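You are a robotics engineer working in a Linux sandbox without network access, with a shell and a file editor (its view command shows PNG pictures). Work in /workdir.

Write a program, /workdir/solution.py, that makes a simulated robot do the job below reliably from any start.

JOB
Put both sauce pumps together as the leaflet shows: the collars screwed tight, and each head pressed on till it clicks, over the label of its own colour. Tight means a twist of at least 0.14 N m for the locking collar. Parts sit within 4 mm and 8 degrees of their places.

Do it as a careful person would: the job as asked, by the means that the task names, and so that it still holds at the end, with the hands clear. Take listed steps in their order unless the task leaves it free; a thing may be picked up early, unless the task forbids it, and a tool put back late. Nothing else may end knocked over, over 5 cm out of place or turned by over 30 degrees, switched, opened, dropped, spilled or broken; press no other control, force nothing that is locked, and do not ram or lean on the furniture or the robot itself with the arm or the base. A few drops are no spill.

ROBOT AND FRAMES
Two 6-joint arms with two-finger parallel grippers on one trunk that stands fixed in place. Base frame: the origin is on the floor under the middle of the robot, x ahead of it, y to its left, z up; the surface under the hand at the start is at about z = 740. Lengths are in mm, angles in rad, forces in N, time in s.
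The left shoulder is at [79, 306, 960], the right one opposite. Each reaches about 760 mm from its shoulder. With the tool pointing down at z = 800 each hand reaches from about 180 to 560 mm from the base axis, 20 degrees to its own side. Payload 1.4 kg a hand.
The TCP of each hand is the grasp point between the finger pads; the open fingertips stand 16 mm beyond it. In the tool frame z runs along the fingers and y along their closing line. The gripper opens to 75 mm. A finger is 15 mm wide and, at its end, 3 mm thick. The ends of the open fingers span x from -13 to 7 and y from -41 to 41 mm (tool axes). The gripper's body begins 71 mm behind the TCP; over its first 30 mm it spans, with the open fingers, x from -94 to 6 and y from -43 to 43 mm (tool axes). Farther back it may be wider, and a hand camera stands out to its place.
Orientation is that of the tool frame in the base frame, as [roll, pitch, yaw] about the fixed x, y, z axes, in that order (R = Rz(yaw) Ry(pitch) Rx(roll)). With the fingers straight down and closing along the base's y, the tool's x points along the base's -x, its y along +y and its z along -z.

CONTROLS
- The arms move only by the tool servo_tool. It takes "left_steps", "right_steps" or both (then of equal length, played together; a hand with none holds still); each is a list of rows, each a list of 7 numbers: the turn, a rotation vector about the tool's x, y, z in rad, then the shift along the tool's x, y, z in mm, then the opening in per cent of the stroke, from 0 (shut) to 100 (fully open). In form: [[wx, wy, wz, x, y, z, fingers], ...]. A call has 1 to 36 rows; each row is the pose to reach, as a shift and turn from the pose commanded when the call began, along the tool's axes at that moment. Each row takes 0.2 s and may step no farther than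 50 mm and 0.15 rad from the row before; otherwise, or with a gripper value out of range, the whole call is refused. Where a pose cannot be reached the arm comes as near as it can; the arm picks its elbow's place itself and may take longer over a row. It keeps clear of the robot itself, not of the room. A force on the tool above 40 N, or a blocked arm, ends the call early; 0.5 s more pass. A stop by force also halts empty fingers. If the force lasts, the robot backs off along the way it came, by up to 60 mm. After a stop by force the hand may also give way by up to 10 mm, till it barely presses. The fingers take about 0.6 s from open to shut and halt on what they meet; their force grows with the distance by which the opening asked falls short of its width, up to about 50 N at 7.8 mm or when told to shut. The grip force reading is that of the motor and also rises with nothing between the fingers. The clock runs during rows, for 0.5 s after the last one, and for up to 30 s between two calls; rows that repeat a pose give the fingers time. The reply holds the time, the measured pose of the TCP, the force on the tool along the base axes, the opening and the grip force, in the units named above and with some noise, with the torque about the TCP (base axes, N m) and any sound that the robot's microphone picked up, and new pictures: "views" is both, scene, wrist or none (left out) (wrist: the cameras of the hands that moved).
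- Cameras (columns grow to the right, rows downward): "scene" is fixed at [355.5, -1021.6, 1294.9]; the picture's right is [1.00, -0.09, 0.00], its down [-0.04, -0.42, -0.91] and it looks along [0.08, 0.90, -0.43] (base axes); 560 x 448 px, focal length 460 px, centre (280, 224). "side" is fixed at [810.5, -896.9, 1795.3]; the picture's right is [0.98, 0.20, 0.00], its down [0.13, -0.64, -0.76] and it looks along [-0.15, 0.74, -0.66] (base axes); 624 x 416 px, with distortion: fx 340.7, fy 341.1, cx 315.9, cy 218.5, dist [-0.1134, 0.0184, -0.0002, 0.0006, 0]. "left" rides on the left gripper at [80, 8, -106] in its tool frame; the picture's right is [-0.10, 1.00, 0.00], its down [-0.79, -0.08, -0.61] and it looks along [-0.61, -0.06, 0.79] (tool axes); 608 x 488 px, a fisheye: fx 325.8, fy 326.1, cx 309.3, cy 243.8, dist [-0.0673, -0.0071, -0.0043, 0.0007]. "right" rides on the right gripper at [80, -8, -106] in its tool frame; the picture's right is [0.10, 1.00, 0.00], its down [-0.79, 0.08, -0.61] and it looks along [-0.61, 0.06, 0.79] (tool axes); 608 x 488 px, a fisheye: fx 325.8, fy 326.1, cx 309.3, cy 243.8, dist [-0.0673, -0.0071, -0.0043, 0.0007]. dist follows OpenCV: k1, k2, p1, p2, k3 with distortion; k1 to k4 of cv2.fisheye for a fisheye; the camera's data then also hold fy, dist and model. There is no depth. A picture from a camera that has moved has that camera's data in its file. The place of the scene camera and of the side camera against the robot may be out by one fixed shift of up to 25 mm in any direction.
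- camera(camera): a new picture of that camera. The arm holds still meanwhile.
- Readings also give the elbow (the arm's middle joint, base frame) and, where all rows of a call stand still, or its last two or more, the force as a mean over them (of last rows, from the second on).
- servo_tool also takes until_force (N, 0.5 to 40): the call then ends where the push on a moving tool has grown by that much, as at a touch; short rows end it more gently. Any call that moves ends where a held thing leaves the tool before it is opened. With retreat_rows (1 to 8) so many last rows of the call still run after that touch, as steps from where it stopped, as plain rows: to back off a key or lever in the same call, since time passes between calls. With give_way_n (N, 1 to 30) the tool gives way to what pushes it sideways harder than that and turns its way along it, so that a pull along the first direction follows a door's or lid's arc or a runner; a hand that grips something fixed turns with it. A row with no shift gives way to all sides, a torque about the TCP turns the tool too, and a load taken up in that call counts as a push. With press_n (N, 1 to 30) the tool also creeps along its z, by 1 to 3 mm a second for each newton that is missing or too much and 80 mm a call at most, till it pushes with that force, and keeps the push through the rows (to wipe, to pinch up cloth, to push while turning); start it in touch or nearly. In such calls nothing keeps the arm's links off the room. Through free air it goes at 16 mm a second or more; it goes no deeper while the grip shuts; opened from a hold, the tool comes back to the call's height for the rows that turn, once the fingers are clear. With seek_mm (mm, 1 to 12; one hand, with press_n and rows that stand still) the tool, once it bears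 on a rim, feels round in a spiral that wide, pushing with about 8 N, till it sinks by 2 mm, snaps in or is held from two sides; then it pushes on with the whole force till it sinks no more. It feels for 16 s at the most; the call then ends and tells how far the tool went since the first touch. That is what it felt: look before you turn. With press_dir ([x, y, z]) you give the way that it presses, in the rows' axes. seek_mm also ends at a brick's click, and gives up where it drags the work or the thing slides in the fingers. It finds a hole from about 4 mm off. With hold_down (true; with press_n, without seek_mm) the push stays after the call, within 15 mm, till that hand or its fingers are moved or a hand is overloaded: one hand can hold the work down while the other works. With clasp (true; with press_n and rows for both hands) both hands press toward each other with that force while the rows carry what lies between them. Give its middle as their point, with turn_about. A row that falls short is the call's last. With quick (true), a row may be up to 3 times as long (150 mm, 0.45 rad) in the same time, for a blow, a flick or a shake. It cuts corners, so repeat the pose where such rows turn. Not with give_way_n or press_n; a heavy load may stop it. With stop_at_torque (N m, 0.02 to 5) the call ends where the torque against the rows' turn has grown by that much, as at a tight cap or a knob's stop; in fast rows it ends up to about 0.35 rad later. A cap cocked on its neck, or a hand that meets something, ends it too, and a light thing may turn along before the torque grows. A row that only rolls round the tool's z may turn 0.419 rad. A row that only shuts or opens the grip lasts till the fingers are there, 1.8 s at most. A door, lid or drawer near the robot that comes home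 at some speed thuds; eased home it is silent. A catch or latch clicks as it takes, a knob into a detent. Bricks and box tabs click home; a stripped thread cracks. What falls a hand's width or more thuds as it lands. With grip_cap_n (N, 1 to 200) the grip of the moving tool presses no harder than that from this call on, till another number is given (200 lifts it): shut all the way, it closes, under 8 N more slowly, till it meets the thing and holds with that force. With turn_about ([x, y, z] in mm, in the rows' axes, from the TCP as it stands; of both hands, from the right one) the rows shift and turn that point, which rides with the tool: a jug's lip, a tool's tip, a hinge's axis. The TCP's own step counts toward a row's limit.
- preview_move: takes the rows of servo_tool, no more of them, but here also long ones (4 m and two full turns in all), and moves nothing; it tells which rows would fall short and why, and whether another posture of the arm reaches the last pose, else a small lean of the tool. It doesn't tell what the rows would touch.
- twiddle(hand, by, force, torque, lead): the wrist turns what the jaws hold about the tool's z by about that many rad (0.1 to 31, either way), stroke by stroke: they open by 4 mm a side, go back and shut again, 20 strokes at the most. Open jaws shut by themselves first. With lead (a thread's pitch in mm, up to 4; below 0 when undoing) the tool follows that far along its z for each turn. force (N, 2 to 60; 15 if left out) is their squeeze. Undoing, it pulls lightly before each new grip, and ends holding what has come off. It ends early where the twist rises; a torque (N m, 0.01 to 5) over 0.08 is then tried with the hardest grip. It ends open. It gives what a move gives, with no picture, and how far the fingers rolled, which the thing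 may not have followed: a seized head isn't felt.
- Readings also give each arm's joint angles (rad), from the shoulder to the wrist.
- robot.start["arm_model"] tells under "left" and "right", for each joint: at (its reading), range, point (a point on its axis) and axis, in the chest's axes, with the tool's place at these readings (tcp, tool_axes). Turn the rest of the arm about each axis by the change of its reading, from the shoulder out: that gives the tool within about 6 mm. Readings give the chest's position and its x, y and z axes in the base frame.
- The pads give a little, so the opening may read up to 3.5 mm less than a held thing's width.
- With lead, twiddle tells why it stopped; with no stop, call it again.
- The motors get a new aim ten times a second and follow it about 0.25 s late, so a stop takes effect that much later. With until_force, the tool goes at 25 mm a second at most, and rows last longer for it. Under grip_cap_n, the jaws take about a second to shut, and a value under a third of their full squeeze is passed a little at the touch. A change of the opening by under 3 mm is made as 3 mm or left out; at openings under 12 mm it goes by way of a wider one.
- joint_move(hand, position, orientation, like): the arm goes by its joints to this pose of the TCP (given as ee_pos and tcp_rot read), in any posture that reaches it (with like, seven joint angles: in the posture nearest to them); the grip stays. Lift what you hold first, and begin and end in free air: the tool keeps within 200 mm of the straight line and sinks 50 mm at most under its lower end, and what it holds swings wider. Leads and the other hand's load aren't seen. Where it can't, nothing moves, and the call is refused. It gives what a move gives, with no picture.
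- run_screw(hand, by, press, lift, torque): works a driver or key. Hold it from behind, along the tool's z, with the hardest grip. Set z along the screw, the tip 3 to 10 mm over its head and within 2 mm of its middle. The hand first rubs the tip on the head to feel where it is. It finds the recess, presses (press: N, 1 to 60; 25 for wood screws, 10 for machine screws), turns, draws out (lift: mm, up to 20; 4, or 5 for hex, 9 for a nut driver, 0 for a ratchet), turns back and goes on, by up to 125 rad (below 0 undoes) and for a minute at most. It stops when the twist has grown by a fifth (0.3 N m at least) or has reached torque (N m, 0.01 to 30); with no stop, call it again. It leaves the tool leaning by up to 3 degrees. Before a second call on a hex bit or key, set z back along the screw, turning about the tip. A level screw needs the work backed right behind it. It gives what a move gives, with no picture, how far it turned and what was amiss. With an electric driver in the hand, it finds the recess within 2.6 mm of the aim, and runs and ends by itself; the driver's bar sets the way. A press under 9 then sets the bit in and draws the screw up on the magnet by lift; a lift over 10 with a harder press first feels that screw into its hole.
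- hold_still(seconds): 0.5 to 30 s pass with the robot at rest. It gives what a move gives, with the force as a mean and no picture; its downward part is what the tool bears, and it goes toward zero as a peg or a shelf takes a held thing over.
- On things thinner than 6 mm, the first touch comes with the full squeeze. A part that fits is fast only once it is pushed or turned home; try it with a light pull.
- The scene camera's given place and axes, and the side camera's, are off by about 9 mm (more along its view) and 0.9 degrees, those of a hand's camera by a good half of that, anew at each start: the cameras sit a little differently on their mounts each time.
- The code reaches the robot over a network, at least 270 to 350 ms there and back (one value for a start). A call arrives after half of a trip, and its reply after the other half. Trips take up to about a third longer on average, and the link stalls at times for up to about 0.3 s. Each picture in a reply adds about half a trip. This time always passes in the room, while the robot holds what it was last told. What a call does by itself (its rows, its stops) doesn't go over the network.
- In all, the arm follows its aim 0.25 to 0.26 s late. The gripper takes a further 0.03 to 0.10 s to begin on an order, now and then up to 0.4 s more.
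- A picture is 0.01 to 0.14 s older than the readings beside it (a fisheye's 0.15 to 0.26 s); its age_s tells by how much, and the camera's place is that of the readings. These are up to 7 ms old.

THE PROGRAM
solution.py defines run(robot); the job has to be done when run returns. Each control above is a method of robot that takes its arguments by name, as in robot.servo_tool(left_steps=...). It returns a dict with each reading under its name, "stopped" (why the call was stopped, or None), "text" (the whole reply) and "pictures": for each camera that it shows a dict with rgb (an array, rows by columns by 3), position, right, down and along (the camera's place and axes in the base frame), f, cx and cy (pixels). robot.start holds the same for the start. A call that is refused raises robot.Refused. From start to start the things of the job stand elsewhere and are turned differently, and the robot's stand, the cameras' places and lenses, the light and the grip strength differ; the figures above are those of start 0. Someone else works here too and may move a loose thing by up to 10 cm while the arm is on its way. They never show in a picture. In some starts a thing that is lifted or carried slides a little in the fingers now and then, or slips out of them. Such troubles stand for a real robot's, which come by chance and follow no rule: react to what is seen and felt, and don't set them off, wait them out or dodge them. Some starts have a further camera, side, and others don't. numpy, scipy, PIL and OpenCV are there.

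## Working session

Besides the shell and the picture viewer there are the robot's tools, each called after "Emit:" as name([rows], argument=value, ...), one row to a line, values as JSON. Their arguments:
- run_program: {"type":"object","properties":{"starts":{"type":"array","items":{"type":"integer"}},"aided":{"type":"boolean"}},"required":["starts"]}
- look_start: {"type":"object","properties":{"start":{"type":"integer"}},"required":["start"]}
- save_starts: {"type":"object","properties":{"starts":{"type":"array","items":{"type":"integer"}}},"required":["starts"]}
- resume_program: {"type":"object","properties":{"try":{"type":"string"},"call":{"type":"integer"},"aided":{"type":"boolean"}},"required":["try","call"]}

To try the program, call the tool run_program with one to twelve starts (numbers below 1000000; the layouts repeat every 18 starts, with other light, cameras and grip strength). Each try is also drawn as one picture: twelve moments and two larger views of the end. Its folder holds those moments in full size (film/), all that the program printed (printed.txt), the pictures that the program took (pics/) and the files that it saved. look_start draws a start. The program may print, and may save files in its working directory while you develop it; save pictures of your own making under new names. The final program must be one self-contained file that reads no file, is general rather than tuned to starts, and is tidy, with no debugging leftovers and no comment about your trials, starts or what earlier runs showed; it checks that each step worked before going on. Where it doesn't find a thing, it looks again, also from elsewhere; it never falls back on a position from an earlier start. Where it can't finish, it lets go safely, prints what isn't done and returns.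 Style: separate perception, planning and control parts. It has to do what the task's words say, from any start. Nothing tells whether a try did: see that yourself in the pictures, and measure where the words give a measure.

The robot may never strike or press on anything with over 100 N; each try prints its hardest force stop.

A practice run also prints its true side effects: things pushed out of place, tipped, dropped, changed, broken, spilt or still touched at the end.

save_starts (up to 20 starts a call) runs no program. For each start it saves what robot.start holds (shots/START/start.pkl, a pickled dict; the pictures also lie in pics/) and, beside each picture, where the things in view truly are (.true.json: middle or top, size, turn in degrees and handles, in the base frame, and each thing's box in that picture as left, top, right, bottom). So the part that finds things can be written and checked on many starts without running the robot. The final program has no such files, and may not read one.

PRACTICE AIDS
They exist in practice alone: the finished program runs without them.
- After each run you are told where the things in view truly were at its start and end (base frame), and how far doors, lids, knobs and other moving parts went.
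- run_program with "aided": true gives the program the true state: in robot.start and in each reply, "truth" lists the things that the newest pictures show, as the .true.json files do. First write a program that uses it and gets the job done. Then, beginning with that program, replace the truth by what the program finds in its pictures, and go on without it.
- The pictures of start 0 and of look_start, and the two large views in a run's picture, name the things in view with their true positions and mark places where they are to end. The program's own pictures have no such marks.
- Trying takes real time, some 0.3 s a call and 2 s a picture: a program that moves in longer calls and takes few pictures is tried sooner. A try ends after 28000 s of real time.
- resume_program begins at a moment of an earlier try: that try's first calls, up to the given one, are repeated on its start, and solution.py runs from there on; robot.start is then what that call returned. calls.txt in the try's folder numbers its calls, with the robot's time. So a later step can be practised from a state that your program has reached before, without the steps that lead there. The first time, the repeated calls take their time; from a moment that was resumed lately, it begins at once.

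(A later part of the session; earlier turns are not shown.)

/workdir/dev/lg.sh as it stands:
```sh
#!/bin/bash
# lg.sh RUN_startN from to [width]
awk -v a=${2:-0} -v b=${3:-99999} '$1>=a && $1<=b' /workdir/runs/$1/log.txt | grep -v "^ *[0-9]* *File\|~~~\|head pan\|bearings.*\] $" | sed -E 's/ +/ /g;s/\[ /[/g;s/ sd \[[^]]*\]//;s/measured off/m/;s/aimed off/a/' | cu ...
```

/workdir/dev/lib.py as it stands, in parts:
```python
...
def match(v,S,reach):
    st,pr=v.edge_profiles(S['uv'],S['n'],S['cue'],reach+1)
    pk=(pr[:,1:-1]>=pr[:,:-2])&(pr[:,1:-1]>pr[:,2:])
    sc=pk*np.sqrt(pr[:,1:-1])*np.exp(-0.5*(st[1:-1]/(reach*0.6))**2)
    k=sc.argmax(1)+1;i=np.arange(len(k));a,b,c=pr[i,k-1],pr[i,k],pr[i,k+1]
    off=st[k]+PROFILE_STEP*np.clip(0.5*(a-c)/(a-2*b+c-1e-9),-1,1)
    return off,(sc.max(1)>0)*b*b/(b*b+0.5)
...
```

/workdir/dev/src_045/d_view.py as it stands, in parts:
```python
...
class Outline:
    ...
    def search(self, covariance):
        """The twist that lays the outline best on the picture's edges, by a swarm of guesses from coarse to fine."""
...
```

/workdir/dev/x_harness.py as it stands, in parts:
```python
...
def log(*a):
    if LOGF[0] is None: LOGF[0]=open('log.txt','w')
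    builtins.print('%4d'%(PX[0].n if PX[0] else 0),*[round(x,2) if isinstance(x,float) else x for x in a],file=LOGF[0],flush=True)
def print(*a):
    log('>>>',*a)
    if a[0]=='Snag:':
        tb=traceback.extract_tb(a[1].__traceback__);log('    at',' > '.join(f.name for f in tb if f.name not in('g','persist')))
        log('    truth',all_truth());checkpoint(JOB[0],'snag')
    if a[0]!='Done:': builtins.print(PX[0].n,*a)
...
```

```bash
cd /workdir; export OMP_NUM_THREADS=1 OPENBLAS_NUM_THREADS=1
dev/lg.sh 045_start32 125 235 200 | grep -v "CHECKPOINT snag" | awk '/truth/{i=index($0,"jar [3"); n=split($0,a," lid "); s="      truth"; for(k=2;k<=n;k++) s=s" lid "substr(a[k],1,30); print s; next}{print}' | head -90
```

```text
 125 >>> Done: fitting the red pump's jar
 125 CHECKPOINT fitting the yellow pump's lid rss 252 t 420.2 wall 842 cpu 115
 125 TAKE lid right at [366. -382. 743.] tilt 0 pitch 10 cost 2.6 h 16
 128 look r *lid:0.81/137
 130 look r *lid:0.84/178
 132 look r *lid:0.87/204
 139 gripped 49.1 26.6 place [4.7 -0. 34. ] F [-0.3 -0.4 0.8] M [0.01 0.02 0. ]
 140 ! servo_tool stopped in row 7 (right hand): the held thing left the tool; the commanded pose is now the measured one ['stopped in row 7 (right hand): the held thing left the tool; the commanded p
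 140 >>> Snag: a part slipped out of the right hand
 140 at do > fetch > pick_up > rise > slide > trace > follow > play > notice_drops
      truth lid [355 424 754] y-88 t0 bar [523 lid [373 -379 754] y-64 t0 bar [46
 147 look r 
 150 look r 
 152 look r 
 154 look r 
 157 look r 
 157 finds find_ lid 5 views [369 -383 754]/t0:0.75 [386 -385 754]/t0:0.32 [446 -509 750]/t0:0.29
 158 TAKE lid right at [369. -383. 744.] tilt 0 pitch 10 cost 2.6 h 16
 160 look r *lid:0.84/139
 162 look r *lid:0.06/178
 162 >>> Snag: the lid is not where it was
 162 at do > fetch > pick_up > take > reach_for > inspect
      truth lid [355 424 754] y-88 t0 bar [523 lid [446 -344 754] y-65 t0 bar [46
 166 look r 
 169 look r 
 171 look r 
 173 look r 
 175 look r 
 175 finds find_ lid 5 views [440 -346 754]/t0:0.77 [433 -365 754]/t0:0.35 [424 -518 750]/t0:0.26
 176 TAKE lid right at [440. -346. 744.] tilt 0 pitch -0 cost 2.6 h 16
 178 look r *lid:0.78/134
 180 look r *lid:0.82/174
 182 look r *lid:0.82/175
 185 gripped 49.1 26.7 place [-1.8 -0. 32. ] F [-0.6 -0.1 0.5] M [0.04 -0.03 -0.01]
 186 ! servo_tool stopped in row 6 (right hand): the held thing left the tool; the commanded pose is now the measured one ['stopped in row 6 (right hand): the held thing left the tool; the commanded p
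 186 >>> Snag: a part slipped out of the right hand
 186 at do > fetch > pick_up > rise > slide > trace > follow > play > notice_drops
      truth lid [355 424 754] y-88 t0 bar [523 lid [446 -344 754] y-65 t0 bar [46
 193 look r 
 195 look r 
 197 look r 
 199 look r 
 201 look r 
 201 finds find_ lid 5 views [445 -347 754]/t0:0.79 [453 -504 750]/t0:0.27 [427 -532 750]/t0:0.26
 202 TAKE lid right at [445. -347. 744.] tilt 0 pitch -0 cost 2.6 h 16
 204 look r *lid:0.79/131
 206 look r *lid:0.78/177
 209 look r *lid:0.82/179
 210 gripped 49.5 20.5 place [-2.1 0. 31.4] F [-1.1 0.1 2.9] M [-0.01 0.12 -0.01]
 212 look r *lid:0.78/159
 213 ! servo_tool stopped in row 15 (right hand): the held thing left the tool; the commanded pose is now the measured one ['heard: thud', 'stopped in row 15 (right hand): the held thing left the tool
 213 >>> Snag: a part slipped out of the right hand
 213 at do > bring > travel > follow > play > notice_drops
      truth lid [355 424 754] y-88 t0 bar [523 lid [451 -345 773] y-65 t0 bar [46
 220 look r 
 223 look r 
 225 look r 
 227 look r 
 227 finds toppl lid 4 views [470 -388 754]/t179:0.59 [442 -518 753]/t169:0.26
 227 finds find_ lid 4 views [470 -388 754]/t179:0.54 [425 -522 750]/t0:0.28
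 230 look r 
 230 confirm lid [470. -388. 754.] 0.54 True
 231 >>> Snag: no grip stands the lid up
 231 at do > fetch > plan_leg > plan_righting
      truth lid [355 424 754] y-88 t0 bar [523 lid [476 -384 754] y95 t180 bar [4
 231 >>> Snag: no grip stands the lid up
 231 at do > fetch > plan_leg > plan_righting
      truth lid [355 424 754] y-88 t0 bar [523 lid [476 -384 754] y95 t180 bar [4
 231 >>> Snag: no grip stands the lid up
 231 at do > fetch > plan_leg > plan_righting
      truth lid [355 424 754] y-88 t0 bar [523 lid [476 -384 754] y95 t180 bar [4
 231 >>> Snag: no grip stands the lid up
 231 at do > fetch > plan_leg > plan_righting
      truth lid [355 424 754] y-88 t0 bar [523 lid [476 -384 754] y95 t180 bar [4
 231 >>> Giving up: 8 attempts were in vain
 231 >>> Not done: fitting the yellow pump's lid; fitting the red pump's lid; fitting the yellow pump's barrel; fitting the red pump's barrel; fitting the yellow pump's spring; fitting the red pump's 
 231 CHECKPOINT end rss 252 t 789.5 wall 1287 cpu 158
```

View /workdir/runs/045_start32/film.png

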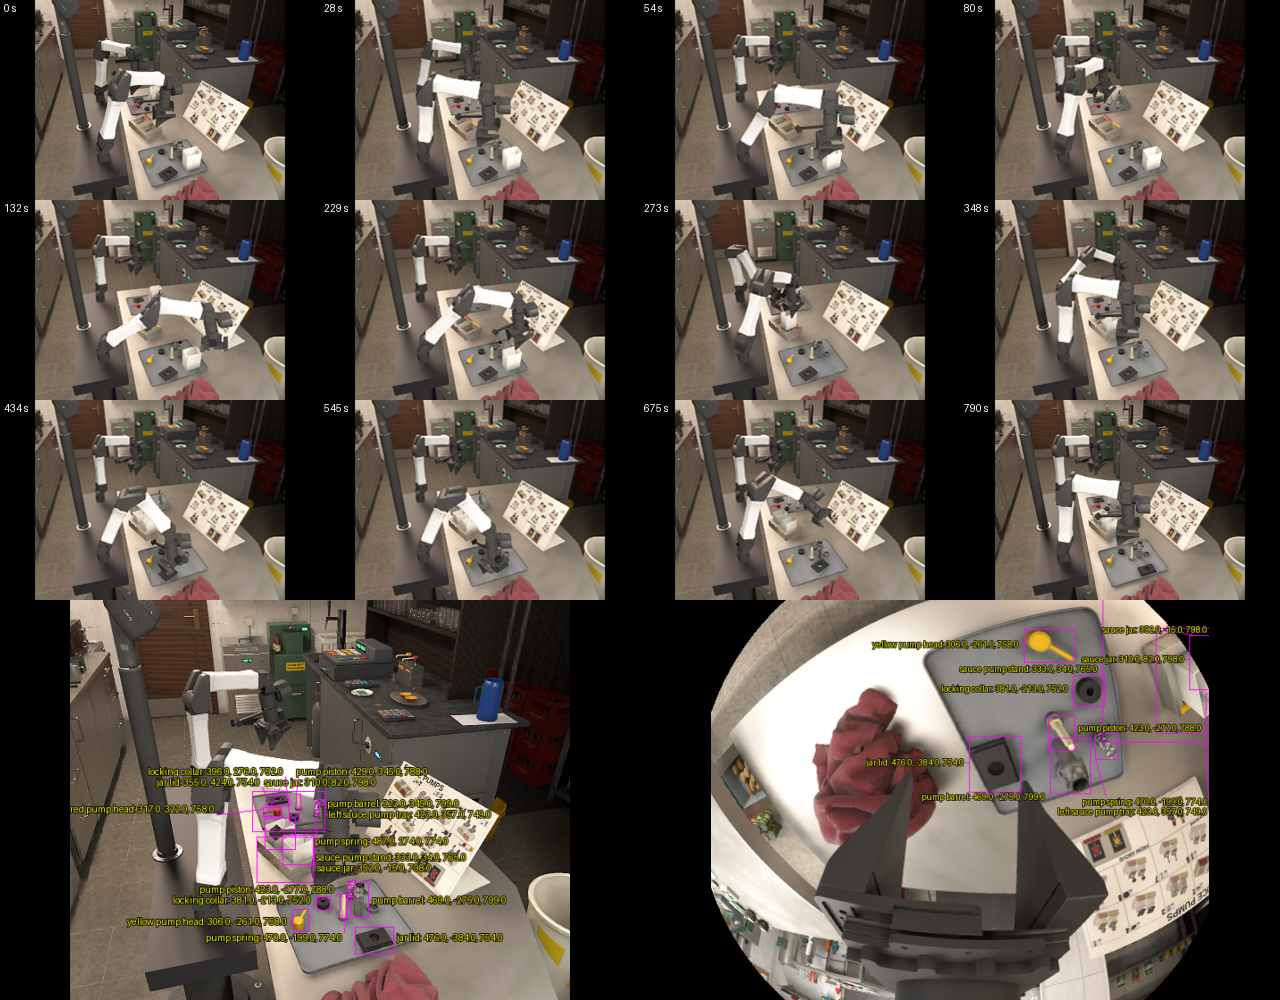

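```bash
cd /workdir; python - <<'E'
import glob,re,collections
C=collections.defaultdict(lambda:[0,0]);
for f in sorted(glob.glob('runs/03[6-9]*/log.txt')+glob.glob('runs/04*/log.txt')):
    cur=None;seq=[];k=0
    for l in open(f):
        m=re.match(r'\s*(\d+) TAKE (.*?) (left|right) at .* pitch (\S+) cost \S+ h (\d+)',l)
        if m: cur=(m[2].split()[-1],m[5]);pitch=m[4]
        if ' gripped' in l and cur: C[cur][0]+=1;k+=1;g=int(l.split()[0])
        if 'left the tool' in l and '!' in l: C[cur][1]+=1;seq.append((k,cur,pitch,int(l.split()[0])-g,re.search(r'row (\d+)',l)[1]))
    if seq: print(f,seq)
print(dict(C))
E
grep -h "TAKE lid.*h 16" runs/*/log.txt | wc -l; grep -c SHIFTED runs/045*/log.txt
```

```text
runs/037_start10/log.txt [(4, ('jar', '80'), '30', 3, '7'), (8, ('barrel', '95'), '40', 1, '6'), (10, ('barrel', '95'), '30', 3, '4')]
runs/038_start12/log.txt [(6, ('barrel', '95'), '20', 1, '6')]
runs/038_start9/log.txt [(3, ('lid', '16'), '20', 1, '6')]
runs/044_start203/log.txt [(10, ('barrel', '95'), '20', 1, '6')]
runs/044_start205/log.txt [(7, ('barrel', '95'), '30', 3, '9'), (8, ('barrel', '33'), '-85', 1, '6'), (10, ('barrel', '95'), '55', 1, '6'), (14, ('barrel', '95'), '10', 3, '15')]
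runs/044_start207/log.txt [(3, ('lid', '8'), '30', 12, '7')]
runs/044_start25/log.txt [(1, ('jar', '80'), '30', 3, '5'), (4, ('lid', '16'), '30', 1, '6')]
runs/045_start32/log.txt [(3, ('lid', '16'), '10', 1, '7'), (4, ('lid', '16'), '-0', 1, '6'), (5, ('lid', '16'), '-0', 3, '15')]
{('jar', '80'): [108, 2], ('lid', '7'): [7, 0], ('barrel', '95'): [106, 7], ('spring', '44'): [74, 0], ('piston', '60'): [79, 0], ('collar', '3'): [453, 0], ('head', '6'): [94, 0], ('lid', '16'): [23, 5], ('lid', '8'): [70, 1], ('barrel', '33'): [3, 1], ('barrel', '61'): [2, 0]}
24
runs/045_start28/log.txt:3
runs/045_start29/log.txt:2
runs/045_start30/log.txt:2
runs/045_start31/log.txt:1
runs/045_start32/log.txt:0
runs/045_start33/log.txt:0
runs/045_start34/log.txt:0
runs/045_start35/log.txt:6
runs/045_start36/log.txt:4
runs/045_start37/log.txt:7
```

```bash
cd /workdir; wc -l src/*; cat dev/build.sh; cat src/h_grips.py
```

```text
   182 src/a_geometry.py
   121 src/b_arm.py
   257 src/c_shapes.py
   230 src/d_view.py
   317 src/e_scene.py
   331 src/f_finder.py
   165 src/g_plan.py
   342 src/h_grips.py
   239 src/i_hand.py
   161 src/j_eyes.py
   264 src/k_fitter.py
    83 src/k_screwer.py
    86 src/l_job.py
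  2778 total
#!/bin/bash
# usage: build.sh [extra files appended]
cd /workdir; cat src/*.py "$@" > solution.py; python -c "import ast;ast.parse(open('solution.py').read())" && wc -l solution.py


# ======================================================================
# Planning: where each part goes
# ======================================================================

# How a part goes in: into which thing, through a mouth how high on that one, how deep it is pushed and how much farther
# it gets later; how deep the first try aims, from what depth on it has entered, and how far short it is still home;
# from how high it is brought, with which pushes in turn, and with how much play (level, vertical, tilt, yaw) it sits.
Fitting = namedtuple("Fitting", "support mouth depth farther probe entry short clear forces play")
HEAD_FITTING = Fitting(PISTON, 88, 12, 0, 15, 1.5, 1.5, 16, (8, 12, 16, 20, 24, 27, 30, 33), (0.6, 1.0, 0.02, 0.05))
FITTINGS = {JAR: Fitting(STAND, 50, 44, 0, 8, 2.8, 3.0, 16, (3, 6, 10), (1.2, 0.6, 0.005, 0.025)),
            LID: Fitting(JAR, 105, 6, 0, 11, 1.3, 1.2, 16, (6, 12, 18), (0.3, 0.5, 0.005, 0.008)),
            BARREL: Fitting(LID, 14, 80, 0, 8, 2.8, 2.0, 16, (4, 8, 14), (0.7, 0.6, 0.007, 0.06)),
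            SPRING: Fitting(BARREL, 110, 36, 68, 8, 2.8, 10, 16, (0, 2), (1.0, 1.0, 0.01, 0.01)),
            PISTON: Fitting(BARREL, 110, 44, 0, 13, 2.2, 2.0, 16, (4, 7, 11, 16), (0.7, 1.5, 0.025, 0.01)),
            COLLAR: Fitting(PISTON, 75, 36.7, 6, 8, 2.8, 2.5, 29, (3, 5, 7), (0.8, 1.5, 0.015, 0.01)),
            **{kind: HEAD_FITTING for kind in HEADS.values()}}


class Seat:
    """A part's place: down through the mouth of its support, on the parts of the earlier seats."""

    def __init__(self, part, colour, stand, earlier):
        self.part, self.colour, self.earlier = part, colour, list(earlier)
        self.fitting, self.stack = FITTINGS[part.kind], [seat.part for seat in earlier]
        self.support = next(thing for thing in (stand, *self.stack) if thing.kind is self.fitting.support)
        self.guide = stand if part.kind.folds == 1 else self.support
        self.mouth = np.array([BAY_X[colour] * (self.support is stand), 0, self.fitting.mouth])
        self.depth, self.turn = self.fitting.depth, 0.0

    def at(self, height):
        """The part's pose with its foot so far above the mouth."""
        return upright(*(apply(self.support.pose, self.mouth) + EZ * height), yaw_of(self.guide.pose) + self.turn)

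    @property
    def home(self):
        return self.at(-self.depth)

    @property
    def height(self):
        """How far the part's foot is above the mouth."""
        return self.part.pose[2, 3] - self.at(0)[2, 3]

    def halts(self):
        """Where the part may have come to rest if it was lost over its seat."""
        heights = (*np.arange(0, -self.fitting.depth, -10), -self.fitting.depth, -self.depth)
        return [self.at(height) for height in dict.fromkeys(heights) if self.is_under_part(150)]

    def is_under_part(self, within):
        return np.linalg.norm((self.part.pose - self.home)[:2, 3]) < within

    def go_farther(self):
        self.depth = self.fitting.depth + self.fitting.farther

    def yaw_miss(self, place):
        """How far a place is turned from the nearest turn in which the part fits."""
        folds = self.part.kind.folds
        return wrap(yaw_of(place) - yaw_of(self.home), 2 * np.pi / folds) if folds else 0.0

    def align(self, place):
        """Of the turns in which the part fits, takes the one nearest to a place."""
        self.turn += yaw_of(place) - yaw_of(self.home) - self.yaw_miss(place)

    def in_line(self, tilt):
        """Whether the part passes through the mouth; the deeper it is, the less it can be off, however it looks."""
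        deep = max(-self.height, 0)
        aside = (apply(self.part.pose, EZ * min(deep, self.part.kind.height)) - self.at(0)[:3, 3])[:2]
        return not self.part.lost and np.linalg.norm(aside) < 4.5 + deep / 12 and tilt_of(self.part.pose) < tilt + deep / 600

    def has_entered(self):
        return self.in_line(0.2) and self.height < -self.fitting.entry

    def holds(self):
        """Whether the part sits as it should."""
        return (self.in_line(0.05) and -4 < self.height + self.depth < self.fitting.short + 1.5
                and abs(self.yaw_miss(self.part.pose)) < 0.1)

    def bind(self, scene):
        """Tells the scene that the fitted part may have moved, but only within its play."""
        play = spread(*self.fitting.play)
        self.align(self.part.pose)
        scene.loosen(self.part, play / 4)
        scene.relate(self.part, self.support, self.home, play)

    def adopt(self, scene):
        """From now on the part is known by its seat."""
        self.align(self.part.pose)
        scene.put(self.part, self.home, 100 * spread(*self.fitting.play))
        self.bind(scene)
        self.part.fitted = True


def plan_seats(scene, stand):
    """All seats in the leaflet's order; of two like parts, each bay gets the one on its side."""
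    pumps = []
    for colour, x in BAY_X.items():
        seats = []
        for kind in (JAR, LID, BARREL, SPRING, PISTON, COLLAR, HEADS[colour]):
            alike = [thing for thing in scene.things if thing.kind is kind]
            part = max(alike, key=lambda thing: thing.pose[1, 3] * x * np.copysign(1, stand.pose[1, 0]))
            seats.append(Seat(part, colour, stand, seats))
        pumps.append(seats)
    return [seat for pair in zip(*pumps) for seat in pair]


# ======================================================================
# Planning: grips, and which arm takes a part where
# ======================================================================

# A way to hold a part: the fingertips' height over its foot, its width between the pads, the squeeze,
# the sides to take it from, and what it costs to use this hold.
Hold = namedtuple("Hold", "height width force azimuths cost", defaults=[0])
ALL_ROUND = tuple(np.radians(range(0, 360, 15)))
ACROSS, ALONG = (np.pi / 2, -np.pi / 2), (0, np.pi)
HOLDS = {JAR: [Hold(80, 58, 18, ACROSS)], LID: [Hold(8.5, 58, 25, ACROSS), Hold(15.5, 50, 25, ALONG, 2)],
         BARREL: [Hold(95, 26, 30, ALL_ROUND)], SPRING: [Hold(44, 17.6, 15, ALL_ROUND)],
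         PISTON: [Hold(60, 12.1, 25, ALL_ROUND)], COLLAR: [Hold(3, 37.6, 30, ALL_ROUND)],
         **{kind: [Hold(6, 29.6, 45, ALL_ROUND)] for kind in HEADS.values()}}
PITCHES = np.radians([0, 10, 20, 30, 40, 50, -10, -20, -30, -40])
SPARE_OPENING, RELEASE_OPENING = 22.0, 12.0
OVER_PART, OVER_PISTON = 38.0, 65.0

# An arm's trip with a part: the grip is the tool's pose in the part's frame, the goal the part's pose at the end.
Leg = namedtuple("Leg", "arm hold opening grip goal cost")


def grip_of(hold, azimuth, pitch):
    turn = tool_turn(azimuth, pitch)
    lowest = ((FINGERTIP_CORNERS - PAD) @ turn[2]).min()
    return pose(EZ * (hold.height - lowest) - turn @ PAD, turn)


@functools.lru_cache(maxsize=None)
def grips_for(kind):
    """All ways to take a part, each a hold and the tool's pose; the shut fingers stay clear of a head's spout."""
    spout = Bulk((solid, np.eye(4)) for solid in kind.shape.solids[2:] if kind in HEADS.values())
    grips = [(hold, grip_of(hold, azimuth, pitch)) for hold in HOLDS[kind] for azimuth in hold.azimuths for pitch in PITCHES]
    return [(hold, grip) for hold, grip in grips if gripper_bulk(grip, hold.width).gap(spout, 4) > 3]


def level_grips(kind, place, heights):
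    """Ways to take a toppled part at some heights along it, with the fingers closing level."""
    hold, heading = HOLDS[kind][0], np.arctan2(place[1, 2], place[0, 2])
    turns = [place[:3, :3].T @ tool_turn(heading + flip, pitch) for flip in ALONG for pitch in PITCHES]
    grips = [(hold._replace(height=height), pose(EZ * (height + 5) - turn @ PAD, turn)) for height in heights for turn in turns]
    return [(hold, grip) for hold, grip in grips if gripper_bulk(grip, hold.width + 3).gap(kind.shape.bulk(np.eye(4)), 1) > 0]


def fingertips_height(tools):
    return (tools[..., 2, :3] @ FINGERTIP_CORNERS.T).min(-1) + tools[..., 2, 3]


def headroom(tool, things):
    """How far a tool must rise for its fingertips to be well over some things."""
    return max(thing.bulk().corners()[:, 2].max() for thing in things) + 12 - fingertips_height(tool)


def alike_poses(kind, place):
    """All poses in which an upright part looks the same."""
    return turned_round([place], kind.folds or len(ALL_ROUND))


class Stop:
    """Prices tool poses at which an arm takes or leaves a part, coming from so many mm above."""

    def __init__(self, scene, arm, part, rise, spare, ignored=()):
        self.scene, self.arm, self.rise, self.spare = scene, arm, rise, spare
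        self.space = Space(scene, arm, (part, *ignored), with_other_arm=False)
        self.space.load = []
        self.known = {}

    def opening(self, hold):
        return min(hold.width + self.spare, FULL_OPENING)

    def strain(self, tools):
        """Grows as the tool slants and the joints near their ends; infinite beyond, or if the fingers don't close level."""
        raised = tools.copy()
        raised[..., 2, 3] += self.rise
        joints = self.arm.joints_for(tools)
        leeway = np.minimum(self.arm.kinematics.leeway(joints), self.arm.kinematics.leeway(self.arm.joints_for(raised)))
        slant, cant = np.arccos(np.clip(-tools[..., 2, 2], -1, 1)), np.abs(tools[..., 2, 1])
        strain = 0.12 / np.maximum(leeway, LEEWAY) + 0.05 * joints[..., 5] ** 2 + 2.5 * slant ** 2 + 30 * cant ** 2
        return np.where((leeway > LEEWAY) & (cant < 0.2), strain, np.inf)

    def crowding(self, tool, hold):
        """Grows as the arm nears other things; infinite where it would touch them."""
        key = tool.round(3).tobytes()
            gap, wide = 12, self.opening(hold)
            for up, opening in ((0, wide), (min(self.rise, 30), wide), (0, hold.width)):
                gap = self.space.clearance(self.arm.joints_for(shifted(tool, EZ * up)), opening, gap) if gap > 1 else gap
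            self.known[key] = ((12 - gap) / 5) ** 2 if gap > 1 else np.inf


def best_leg(ways, place, taking, goals, leaving):
    """The cheapest of some ways for an arm to take a part from a place to one of some goals, or None."""
    if not ways:
        return None
    holds, grips = zip(*ways)
    starts = place @ np.array(grips)
    floor = floor_at(taking.scene, apply(place, EZ * holds[0].height))
    starts[:, 2, 3] += np.maximum(floor + 2.5 - fingertips_height(starts), 0)
    grips = inverse(place) @ starts
    ends = goals @ grips[:, None]
    costs = (taking.strain(starts) + [hold.cost for hold in holds])[:, None] + leaving.strain(ends)
    best = None
    for k, g in zip(*np.unravel_index(np.argsort(costs, axis=None), costs.shape)):
        if costs[k, g] >= (best.cost if best else np.inf):
            break
        cost = costs[k, g] + taking.crowding(starts[k], holds[k])
        cost += leaving.crowding(ends[k, g], holds[k]) if cost < np.inf else 0
        if cost < (best.cost if best else np.inf):
            best = Leg(leaving.arm, holds[k], taking.opening(holds[k]), grips[k], goals[g], cost)
    return best


def cheapest(legs):
    return min(filter(None, legs), key=lambda leg: leg.cost, default=None)


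def free_spots(scene, part, count):
    """Clear, level places between and on the trays, the nearest to both arms first."""
    outline = np.c_[rounded_rectangle(*TRAY_HALF), np.zeros(4)]
    corners = np.vstack([apply(tray.pose, outline) for tray in trays_of(scene)])[:, :2]
    edges = ConvexHull(corners).equations
    grid = np.mgrid[tuple(slice(low, high, 25) for low, high in zip(corners.min(0), corners.max(0)))].reshape(2, -1).T
    grid = grid[(grid @ edges[:, :2].T + edges[:, 2]).max(1) < -45]
    reach = np.max([np.linalg.norm(grid - arm.kinematics.base[:2], axis=1) for arm in scene.arms.values()], axis=0)
    others, room, spots = scene.bulk([part]), drum(55, 0, 110), []
    for x, y in grid[np.argsort(reach)]:
        spot = resting(scene, upright(x, y, 0))
        if all(np.linalg.norm((spot - other)[:2, 3]) > 40 for other in spots) and Bulk([(room, spot)]).gap(others, 1) > 0:
            spots.append(spot)
        if len(spots) == count:
            break
    return spots


def lying_spots(kind, spots):
    return [spot @ rest for spot in turned_round(spots, 12) for rest in TOPPLED.get(kind, [])[:1]]


def plan_righting(scene, part):
    """The leg that stands a toppled part on a free spot or, first, lays it so that a hand can stand it up."""
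    kind, spots = part.kind, free_spots(scene, part, 8)
    stops = [Stop(scene, arm, part, OVER_PART, RELEASE_OPENING) for arm in scene.arms.values()]

    def leg(ways, place, goals):
        return cheapest(best_leg(ways, place, stop, turned_round(goals), stop) for stop in stops)

    def stand_up(place):
        return leg(grips_for(kind) if tilt_of(place) < 0.7 else level_grips(kind, place, [HOLDS[kind][0].height]), place, spots)

    best = stand_up(part.pose)
    least = best.cost if best else np.inf
    by_middle = level_grips(kind, part.pose, kind.height * np.array([0.45, 0.3, 0.55]))
    for spot in lying_spots(kind, spots) if least > 7 else []:
        second = stand_up(spot)
        for slope in (0, -0.3, 0.3):
            later = (second.cost if second else np.inf) + 2 + 20 * abs(slope)
            first = later + 1 < least and leg(by_middle, part.pose, [propped(kind, spot, slope)])
            if first and first.cost + later < least:
                best, least = first, first.cost + later
    if best is None:
        raise Snag(f"no grip stands the {kind.name} up")
    return best


def plan_leg(scene, seat):
    """The next leg on a part's way to its seat, and whether it ends there; if not, it ends at a spot to change grip."""
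    part, kind, arms = seat.part, seat.part.kind, scene.arms.values()
    if has_toppled(part.pose):
        return plan_righting(scene, part), False
    taking = [Stop(scene, arm, part, OVER_PART, SPARE_OPENING) for arm in arms]
    seating = [Stop(scene, arm, part, seat.depth + seat.fitting.clear, RELEASE_OPENING, seat.stack) for arm in arms]

    def to_seat(place):
        return cheapest(best_leg(grips_for(kind), place, take, alike_poses(kind, seat.home), leave)
                        for take, leave in zip(taking, seating))

    direct = to_seat(part.pose)
    best, least = direct, direct.cost if direct else np.inf
    if least > 7:
        turns = np.arange(0, 2 * np.pi / kind.folds, np.pi / 6) if kind.folds else [0]
        for spot, yaw in itertools.product(free_spots(scene, part, 6), turns):
            spot = spot @ upright(0, 0, 0, yaw)
            second = to_seat(spot)
            if second and second.cost + 3 < least:
                first = cheapest(best_leg(grips_for(kind), part.pose, stop, alike_poses(kind, spot), stop) for stop in taking)
                if first and first.cost + second.cost + 2 < least:
                    best, least = first, first.cost + second.cost + 2
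    if best is None:
        raise Snag(f"no grip takes the {kind.name} to its place")
    return best, best is direct


def plan_push(scene, seat):
    """How to take hold again of a part that has entered its seat."""
    stops = (Stop(scene, arm, seat.part, OVER_PISTON, SPARE_OPENING, seat.stack) for arm in scene.arms.values())
    leg = cheapest(best_leg(grips_for(seat.part.kind), seat.part.pose, stop, seat.home[None], stop) for stop in stops)
    if leg is None:
        raise Snag(f"no grip gets at the {seat.part.kind.name} in its place")
    return leg


def plan_parking(scene, part, hold):
    """A free spot on which the arm that holds a part can stand it, or else lay it."""
    stop, spots = Stop(scene, part.holder, part, OVER_PART, RELEASE_OPENING), free_spots(scene, part, 14)
    for goals in (turned_round(spots), turned_round(lying_spots(part.kind, spots))):
        tools = goals @ inverse(part.place)
        strains = stop.strain(tools)
        for k in np.argsort(strains):
            if strains[k] < 6 and stop.crowding(tools[k], hold) < 2:
                return goals[k]
    raise Snag(f"there is no room to put the {part.kind.name} down")


# How an arm turns a collar: the pitch of its grip, the side from which it begins, and how far it goes on clockwise.
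Stroke = namedtuple("Stroke", "arm pitch azimuth sweep merit")


def plan_stroke(scene, seat):
    """The longest stroke that either arm can give a collar in one hold; the hand comes and goes at its middle."""
    hold, step = HOLDS[COLLAR][0], np.pi / 18
    foot, best = pose(seat.part.pose[:3, 3]), None
    for pitch, arm in itertools.product(sorted(PITCHES, key=abs), scene.arms.values()):
        tools = np.array([foot @ grip_of(hold, -step * k, pitch) for k in range(36)])
        usable = arm.kinematics.leeway(arm.joints_for(tools)) > 0.1
        if best is None or usable.sum() * step - 3 * abs(pitch) > best.merit:
            stop = Stop(scene, arm, seat.part, OVER_PISTON, RELEASE_OPENING, seat.stack)
            usable[usable] = [stop.crowding(tool, hold) < 3 for tool in tools[usable]]
            steps = np.array([np.r_[np.roll(usable, -k), False].argmin() - 1 for k in range(36)])
            first, sweep = steps.argmax(), steps.max() * step
            stroke = Stroke(arm, pitch, -step * first, sweep, sweep - 3 * abs(pitch))
            middle = foot @ grip_of(hold, stroke.azimuth - sweep / 2, pitch)
            if sweep > 0.4 and stop.strain(middle) < np.inf and (best is None or stroke.merit > best.merit):
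                best = stroke
    if best is None:
        raise Snag("no arm can turn the collar")
    return best
```

```bash
cd /workdir; cat src/g_plan.py src/l_job.py
```

```text
# ======================================================================
# Planning: routes and lookouts
# ======================================================================

ROBOT_BODY = Bulk((solid, np.eye(4)) for solid in (block((-200, -440, 835), (150, 440, 893), 30.0),
                                                   drum(75, 893, 1750, spacing=30.0)))
TRAVEL_MARGIN = 22.0
ARM_MARGIN, SELF_MARGIN = 28.0, 12.0
LEEWAY = 0.05
# While a thing is lost, the hands stay above all that it may be.
HIGHEST_PART, HIGHEST_PUMP = 125.0, 215.0
HAND_EXTREMES = np.array([(0, 40, 16, 1), (0, -40, 16, 1), (80, 0, -106, 1), (-44, 0, -205, 1)])


class Snag(Exception):
    """A step did not go as planned."""


class OutOfReach(Snag):
    """An arm cannot get where it should."""


def outward(side):
    return 1 if side == "left" else -1


def tool_turn(azimuth, pitch, lean=0.0):
    """Fingers down, the camera behind them as seen along azimuth; pitch swings the fingers ahead."""
    return rotation(EZ * azimuth) @ rotation(-EY * pitch) @ rotation(EX * lean) @ FINGERS_DOWN


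def posture(arm, radius, bearing, z, pitch=0.0, roll=0.0, lean=0.0):
    """The joints that put the tool at a radius and bearing from the arm's base; bearings grow outward."""
    bearing, roll, lean = (angle * outward(arm.side) for angle in (bearing, roll, lean))
    position = arm.kinematics.base * (1, 1, 0) + (radius * np.cos(bearing), radius * np.sin(bearing), z)
    return arm.kinematics.solve(pose(position, tool_turn(bearing, pitch, lean) @ rotation(-EZ * roll)))


def parked(arm):
    return posture(arm, 280, 0.35, 1010, 0.15)


def survey_postures(arm, sweep):
    """Postures that show an arm's half of the table; each further sweep shows it from elsewhere."""
    return [posture(arm, *np.add(numbers, sweep * np.array([-12, 0.14, 12, 0.05, 0.2, 0]))) for numbers in (
        (265, 0.45, 975, -0.1, 0.0, 0.0), (375, 0.55, 1000, 0.15, -0.4, 0.1), (430, 0.05, 1000, 0.35, 0.3, 0.0),
        (270, -0.1, 975, -0.08, -0.3, 0.15), (330, -0.4, 1000, 0.1, 0.8, -0.2), (440, -0.55, 1000, 0.3, -0.3, 0.0),
        (400, -0.95, 1010, 0.3, 0.2, -0.1), (290, -0.9, 990, 0.0, -0.2, 0.1))]


class Space:
    """The room that one arm has to move in, with what it carries."""

    def __init__(self, scene, arm, ignored=(), with_other_arm=True, reserved=Bulk()):
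        self.arm = arm
        self.floor = TABLE + max([-6] + [HIGHEST_PUMP if thing.kind is STAND else HIGHEST_PART
                                         for thing in scene.things if thing.lost])
        self.things = scene.bulk([*ignored, *(thing for thing in scene.things if thing.holder is arm)])
        self.other_arm = Bulk(piece for other in scene.arms.values() if other is not arm and with_other_arm
                              for piece in other.bulk().pieces) + reserved
        self.load = [(solid, thing.place) for thing in scene.things if thing.holder is arm
                     for solid in thing.kind.shape.solids]
        self.far_edge = far_edge(scene)

    def clearance(self, joints, opening, enough=TRAVEL_MARGIN):
        """The least gap between the arm in that posture and all else, but no more than enough."""
        if any(np.abs(joints - barred)[1:].max() < 0.12 for barred in self.arm.barred):
            return -TRAVEL_MARGIN
        tool = self.arm.tool_at(joints)
        hand, links = self.arm.hand_bulk(tool, opening), self.arm.links_at(joints)
        body = Bulk(hand.pieces[2 * len(FINGER):] + links.pieces[1:])
        hand = hand + Bulk((solid, tool @ place) for solid, place in self.load)
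        enough = min(enough, body.lowest() - TABLE - TRAY_FLOOR, hand.lowest() - self.floor)
        enough = min(enough, -(hand.corners() @ self.far_edge[:3]).max() - self.far_edge[3])
        enough = (hand + Bulk(links.pieces[1:])).gap(self.things, enough)
        enough = hand.gap(ROBOT_BODY + Bulk(links.pieces[:1]), enough + SELF_MARGIN) - SELF_MARGIN
        return (hand + links).gap(self.other_arm, enough + ARM_MARGIN) - ARM_MARGIN

    def raised(self, joints, rise):
        """The posture with the tool higher, and nearer the base if it has to be."""
        tool = self.arm.tool_at(joints)
        inward = unit((self.arm.kinematics.base - tool[:3, 3]) * (1, 1, 0))
        options = self.arm.joints_for(np.array([shifted(tool, EZ * rise + inward * back) for back in range(0, 260, 20)]))
        usable = self.arm.kinematics.leeway(options) > min(LEEWAY, self.arm.kinematics.leeway(joints))
        return options[usable.argmax()] if usable.any() else joints

    def route(self, goal, opening):
        """Postures from where the arm is to the goal, as clear of everything as its two ends allow."""
        if not self.arm.kinematics.leeway(goal) > -0.02:
            raise OutOfReach(f"the {self.arm.side} arm cannot reach there")
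        start = self.arm.stance.joints
        ends = [(self.arm.tool_at(joints)[:3, 3], self.clearance(joints, opening)) for joints in (start, goal)]
        ways = [[start, goal]] + [[start, self.raised(start, up), self.raised(goal, down), goal]
                                  for up, down in ((40, 40), (100, 20), (20, 100), (100, 100), (180, 180))]
        drawn_in = [np.r_[joints[0], parked(self.arm)[1:5], joints[5]] for joints in (start, goal)]
        ways += [[start, self.raised(start, rise), *drawn_in, self.raised(goal, rise), goal] for rise in (60, 160)]
        best, least = None, 12.0
        for way in ways:
            path, shortfall = through(way, 0.035), 0.0
            for joints in path[1:-1]:
                position = self.arm.tool_at(joints)[:3, 3]
                need = min(TRAVEL_MARGIN, *(gap - 2 + 0.25 * np.linalg.norm(position - end) for end, gap in ends))
                shortfall = max(shortfall, need - self.clearance(joints, opening, need))
                if shortfall >= least:
                    break
            if shortfall < least:
                best, least = path, shortfall
            if least < 0.1:
                break
        if best is None:
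            raise OutOfReach(f"the {self.arm.side} arm has no clear route")
        return best

    def lookouts(self, point, opening, worth, count, cover=Bulk(), nearest=130.0):
        """Clear postures from which the arm's camera has the point in sight past the cover, the worthiest first.

        worth rates the vectors from the point to the camera.
        """
        arm = self.arm
        offsets, tools, seen = sight_lines(arm, nearest)
        tools[:, :3, 3] += point
        joints = arm.joints_for(tools)
        usable = np.flatnonzero(arm.kinematics.leeway(joints) > 0.12)
        usable = usable[~gripper_bulk(np.eye(4), opening).hides(arm.eye[:3, 3], seen[usable], 16)]
        usable = usable[~cover.hides(point, point + offsets[usable], 7)]
        centred = unit(seen[usable] - arm.eye[:3, 3]) @ arm.eye[:3, 2]
        left, found = usable[np.argsort(-worth(offsets[usable]) * centred)], []
        for _ in range(600):
            if not len(left) or len(found) == count:
                break
            shortfall = TRAVEL_MARGIN - 4 - self.clearance(joints[left[0]], opening)
            if shortfall <= 0:
                found.append(joints[left[0]])
                left = left[np.linalg.norm(offsets[left] - offsets[left[0]], axis=1) > 45]
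            else:
                moves = np.einsum("nij,kj->nki", tools[left, :3] - tools[left[0], :3], HAND_EXTREMES)
                left = left[np.linalg.norm(moves, axis=2).max(1) > 15 + shortfall]
        return found


def sight_lines(arm, nearest):
    """Many ways for an arm's camera to face the origin: its place, the tool's pose, and the origin in the tool's frame."""
    chance, size = np.random.default_rng(1), 120000
    heights, azimuths = chance.uniform(0.1, 1.0, size), chance.uniform(-np.pi, np.pi, size)
    offsets = np.c_[np.sqrt(1 - heights ** 2)[:, None] * np.c_[np.cos(azimuths), np.sin(azimuths)], heights]
    offsets *= chance.uniform(nearest, 380, (size, 1))
    along = unit(np.c_[chance.uniform(-1.6, 1.6, (size, 2)), -np.ones(size)])
    across = unit(np.cross(along, np.c_[chance.normal(size=(size, 2)), np.zeros(size)]))
    turns = np.stack([np.cross(across, along), across, along], -1)
    seen = arm.eye[:3, 3] - np.einsum("nij,ni->nj", turns, offsets)
    arm.lens.camera = arm.eye
    facing = arm.lens.in_frame(arm.lens.project(seen), 75)
    tools = np.tile(np.eye(4), (facing.sum(), 1, 1))
    tools[:, :3, :3], tools[:, :3, 3] = turns[facing], offsets[facing] - turns[facing] @ arm.eye[:3, 3]
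    return offsets[facing], tools, seen[facing]


def through(postures, step):
    """A dense path through some postures."""
    path = [postures[0]]
    for start, end in zip(postures, postures[1:]):
        path.extend(np.linspace(start, end, 1 + max(1, int(np.ceil(np.abs(end - start).max() / step))))[1:])
    return path


# ======================================================================
# The job
# ======================================================================

ATTEMPTS = 8
# Besides the snags that are foreseen, a poor view may upset the numerics.
TROUBLES = (Snag, ArithmeticError, LookupError, ValueError, cv2.error)


class Job:
    """Takes the leaflet's steps in their order; after a snag it finds out how things stand and tries again."""

    def __init__(self, robot):
        self.scene = Scene(robot.start)
        self.hands = {side: Hand(robot, self.scene, side) for side in SIDES}
        self.hands["left"].partner, self.hands["right"].partner = self.hands["right"], self.hands["left"]
        self.eyes = Eyes(self.scene, self.hands)
        self.handler = Handler(self.scene, self.hands, self.eyes)
        self.seats, self.steps = [], []

    def prepare(self):
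        self.persist(self.eyes.survey)
        self.seats = plan_seats(self.scene, self.eyes.stand)
        for seat in self.seats:
            self.steps.append(Fitter(self.handler, seat))
            if seat.part.kind is COLLAR:
                self.steps.append(Screwer(self.handler, seat))

    def work(self):
        while self.steps:
            self.persist(self.steps[0].do)
            print("Done:", self.steps.pop(0).name)

    @property
    def seat(self):
        """The seat that is being worked on."""
        return self.steps[0].seat if self.steps else None

    def persist(self, action):
        for attempt in range(ATTEMPTS):
            try:
                if attempt:
                    self.recover()
                return action()
            except TROUBLES as trouble:
                print("Snag:", trouble)
        raise Snag(f"{ATTEMPTS} attempts were in vain")

    def recover(self):
        """Frees the hands and finds again all that is lost."""
        self.handler.back_off(self.seat)
        self.eyes.withdraw()
        if self.seats and self.eyes.stand.lost:
            fitted = [seat for seat in self.seats if seat.part.fitted]
            for seat in fitted:
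                self.scene.lose(seat.part)
            self.eyes.find_again(self.eyes.stand)
            for seat in fitted:
                self.scene.put(seat.part, seat.home, FRESH)
        for seat in self.seats:
            if seat.part.lost:
                self.eyes.find_again(seat.part, seat.halts() if seat is self.seat else ())

    def finish(self):
        """Puts down what is still held, takes the hands away, and tells what is not done."""
        with contextlib.suppress(*TROUBLES):
            if self.steps:
                self.handler.back_off(self.seat)
        for action in (self.handler.put_aside, self.eyes.withdraw) * 2:
            with contextlib.suppress(*TROUBLES):
                action()
        undone = [step.name for step in self.steps] if self.seats else ["the whole job"]
        print("Not done: " + "; ".join(undone) if undone else "Both pumps are together.")


def run(robot):
    job = Job(robot)
    try:
        job.prepare()
        job.work()
    except TROUBLES as trouble:
        print("Giving up:", trouble)
    finally:
        job.finish()
```

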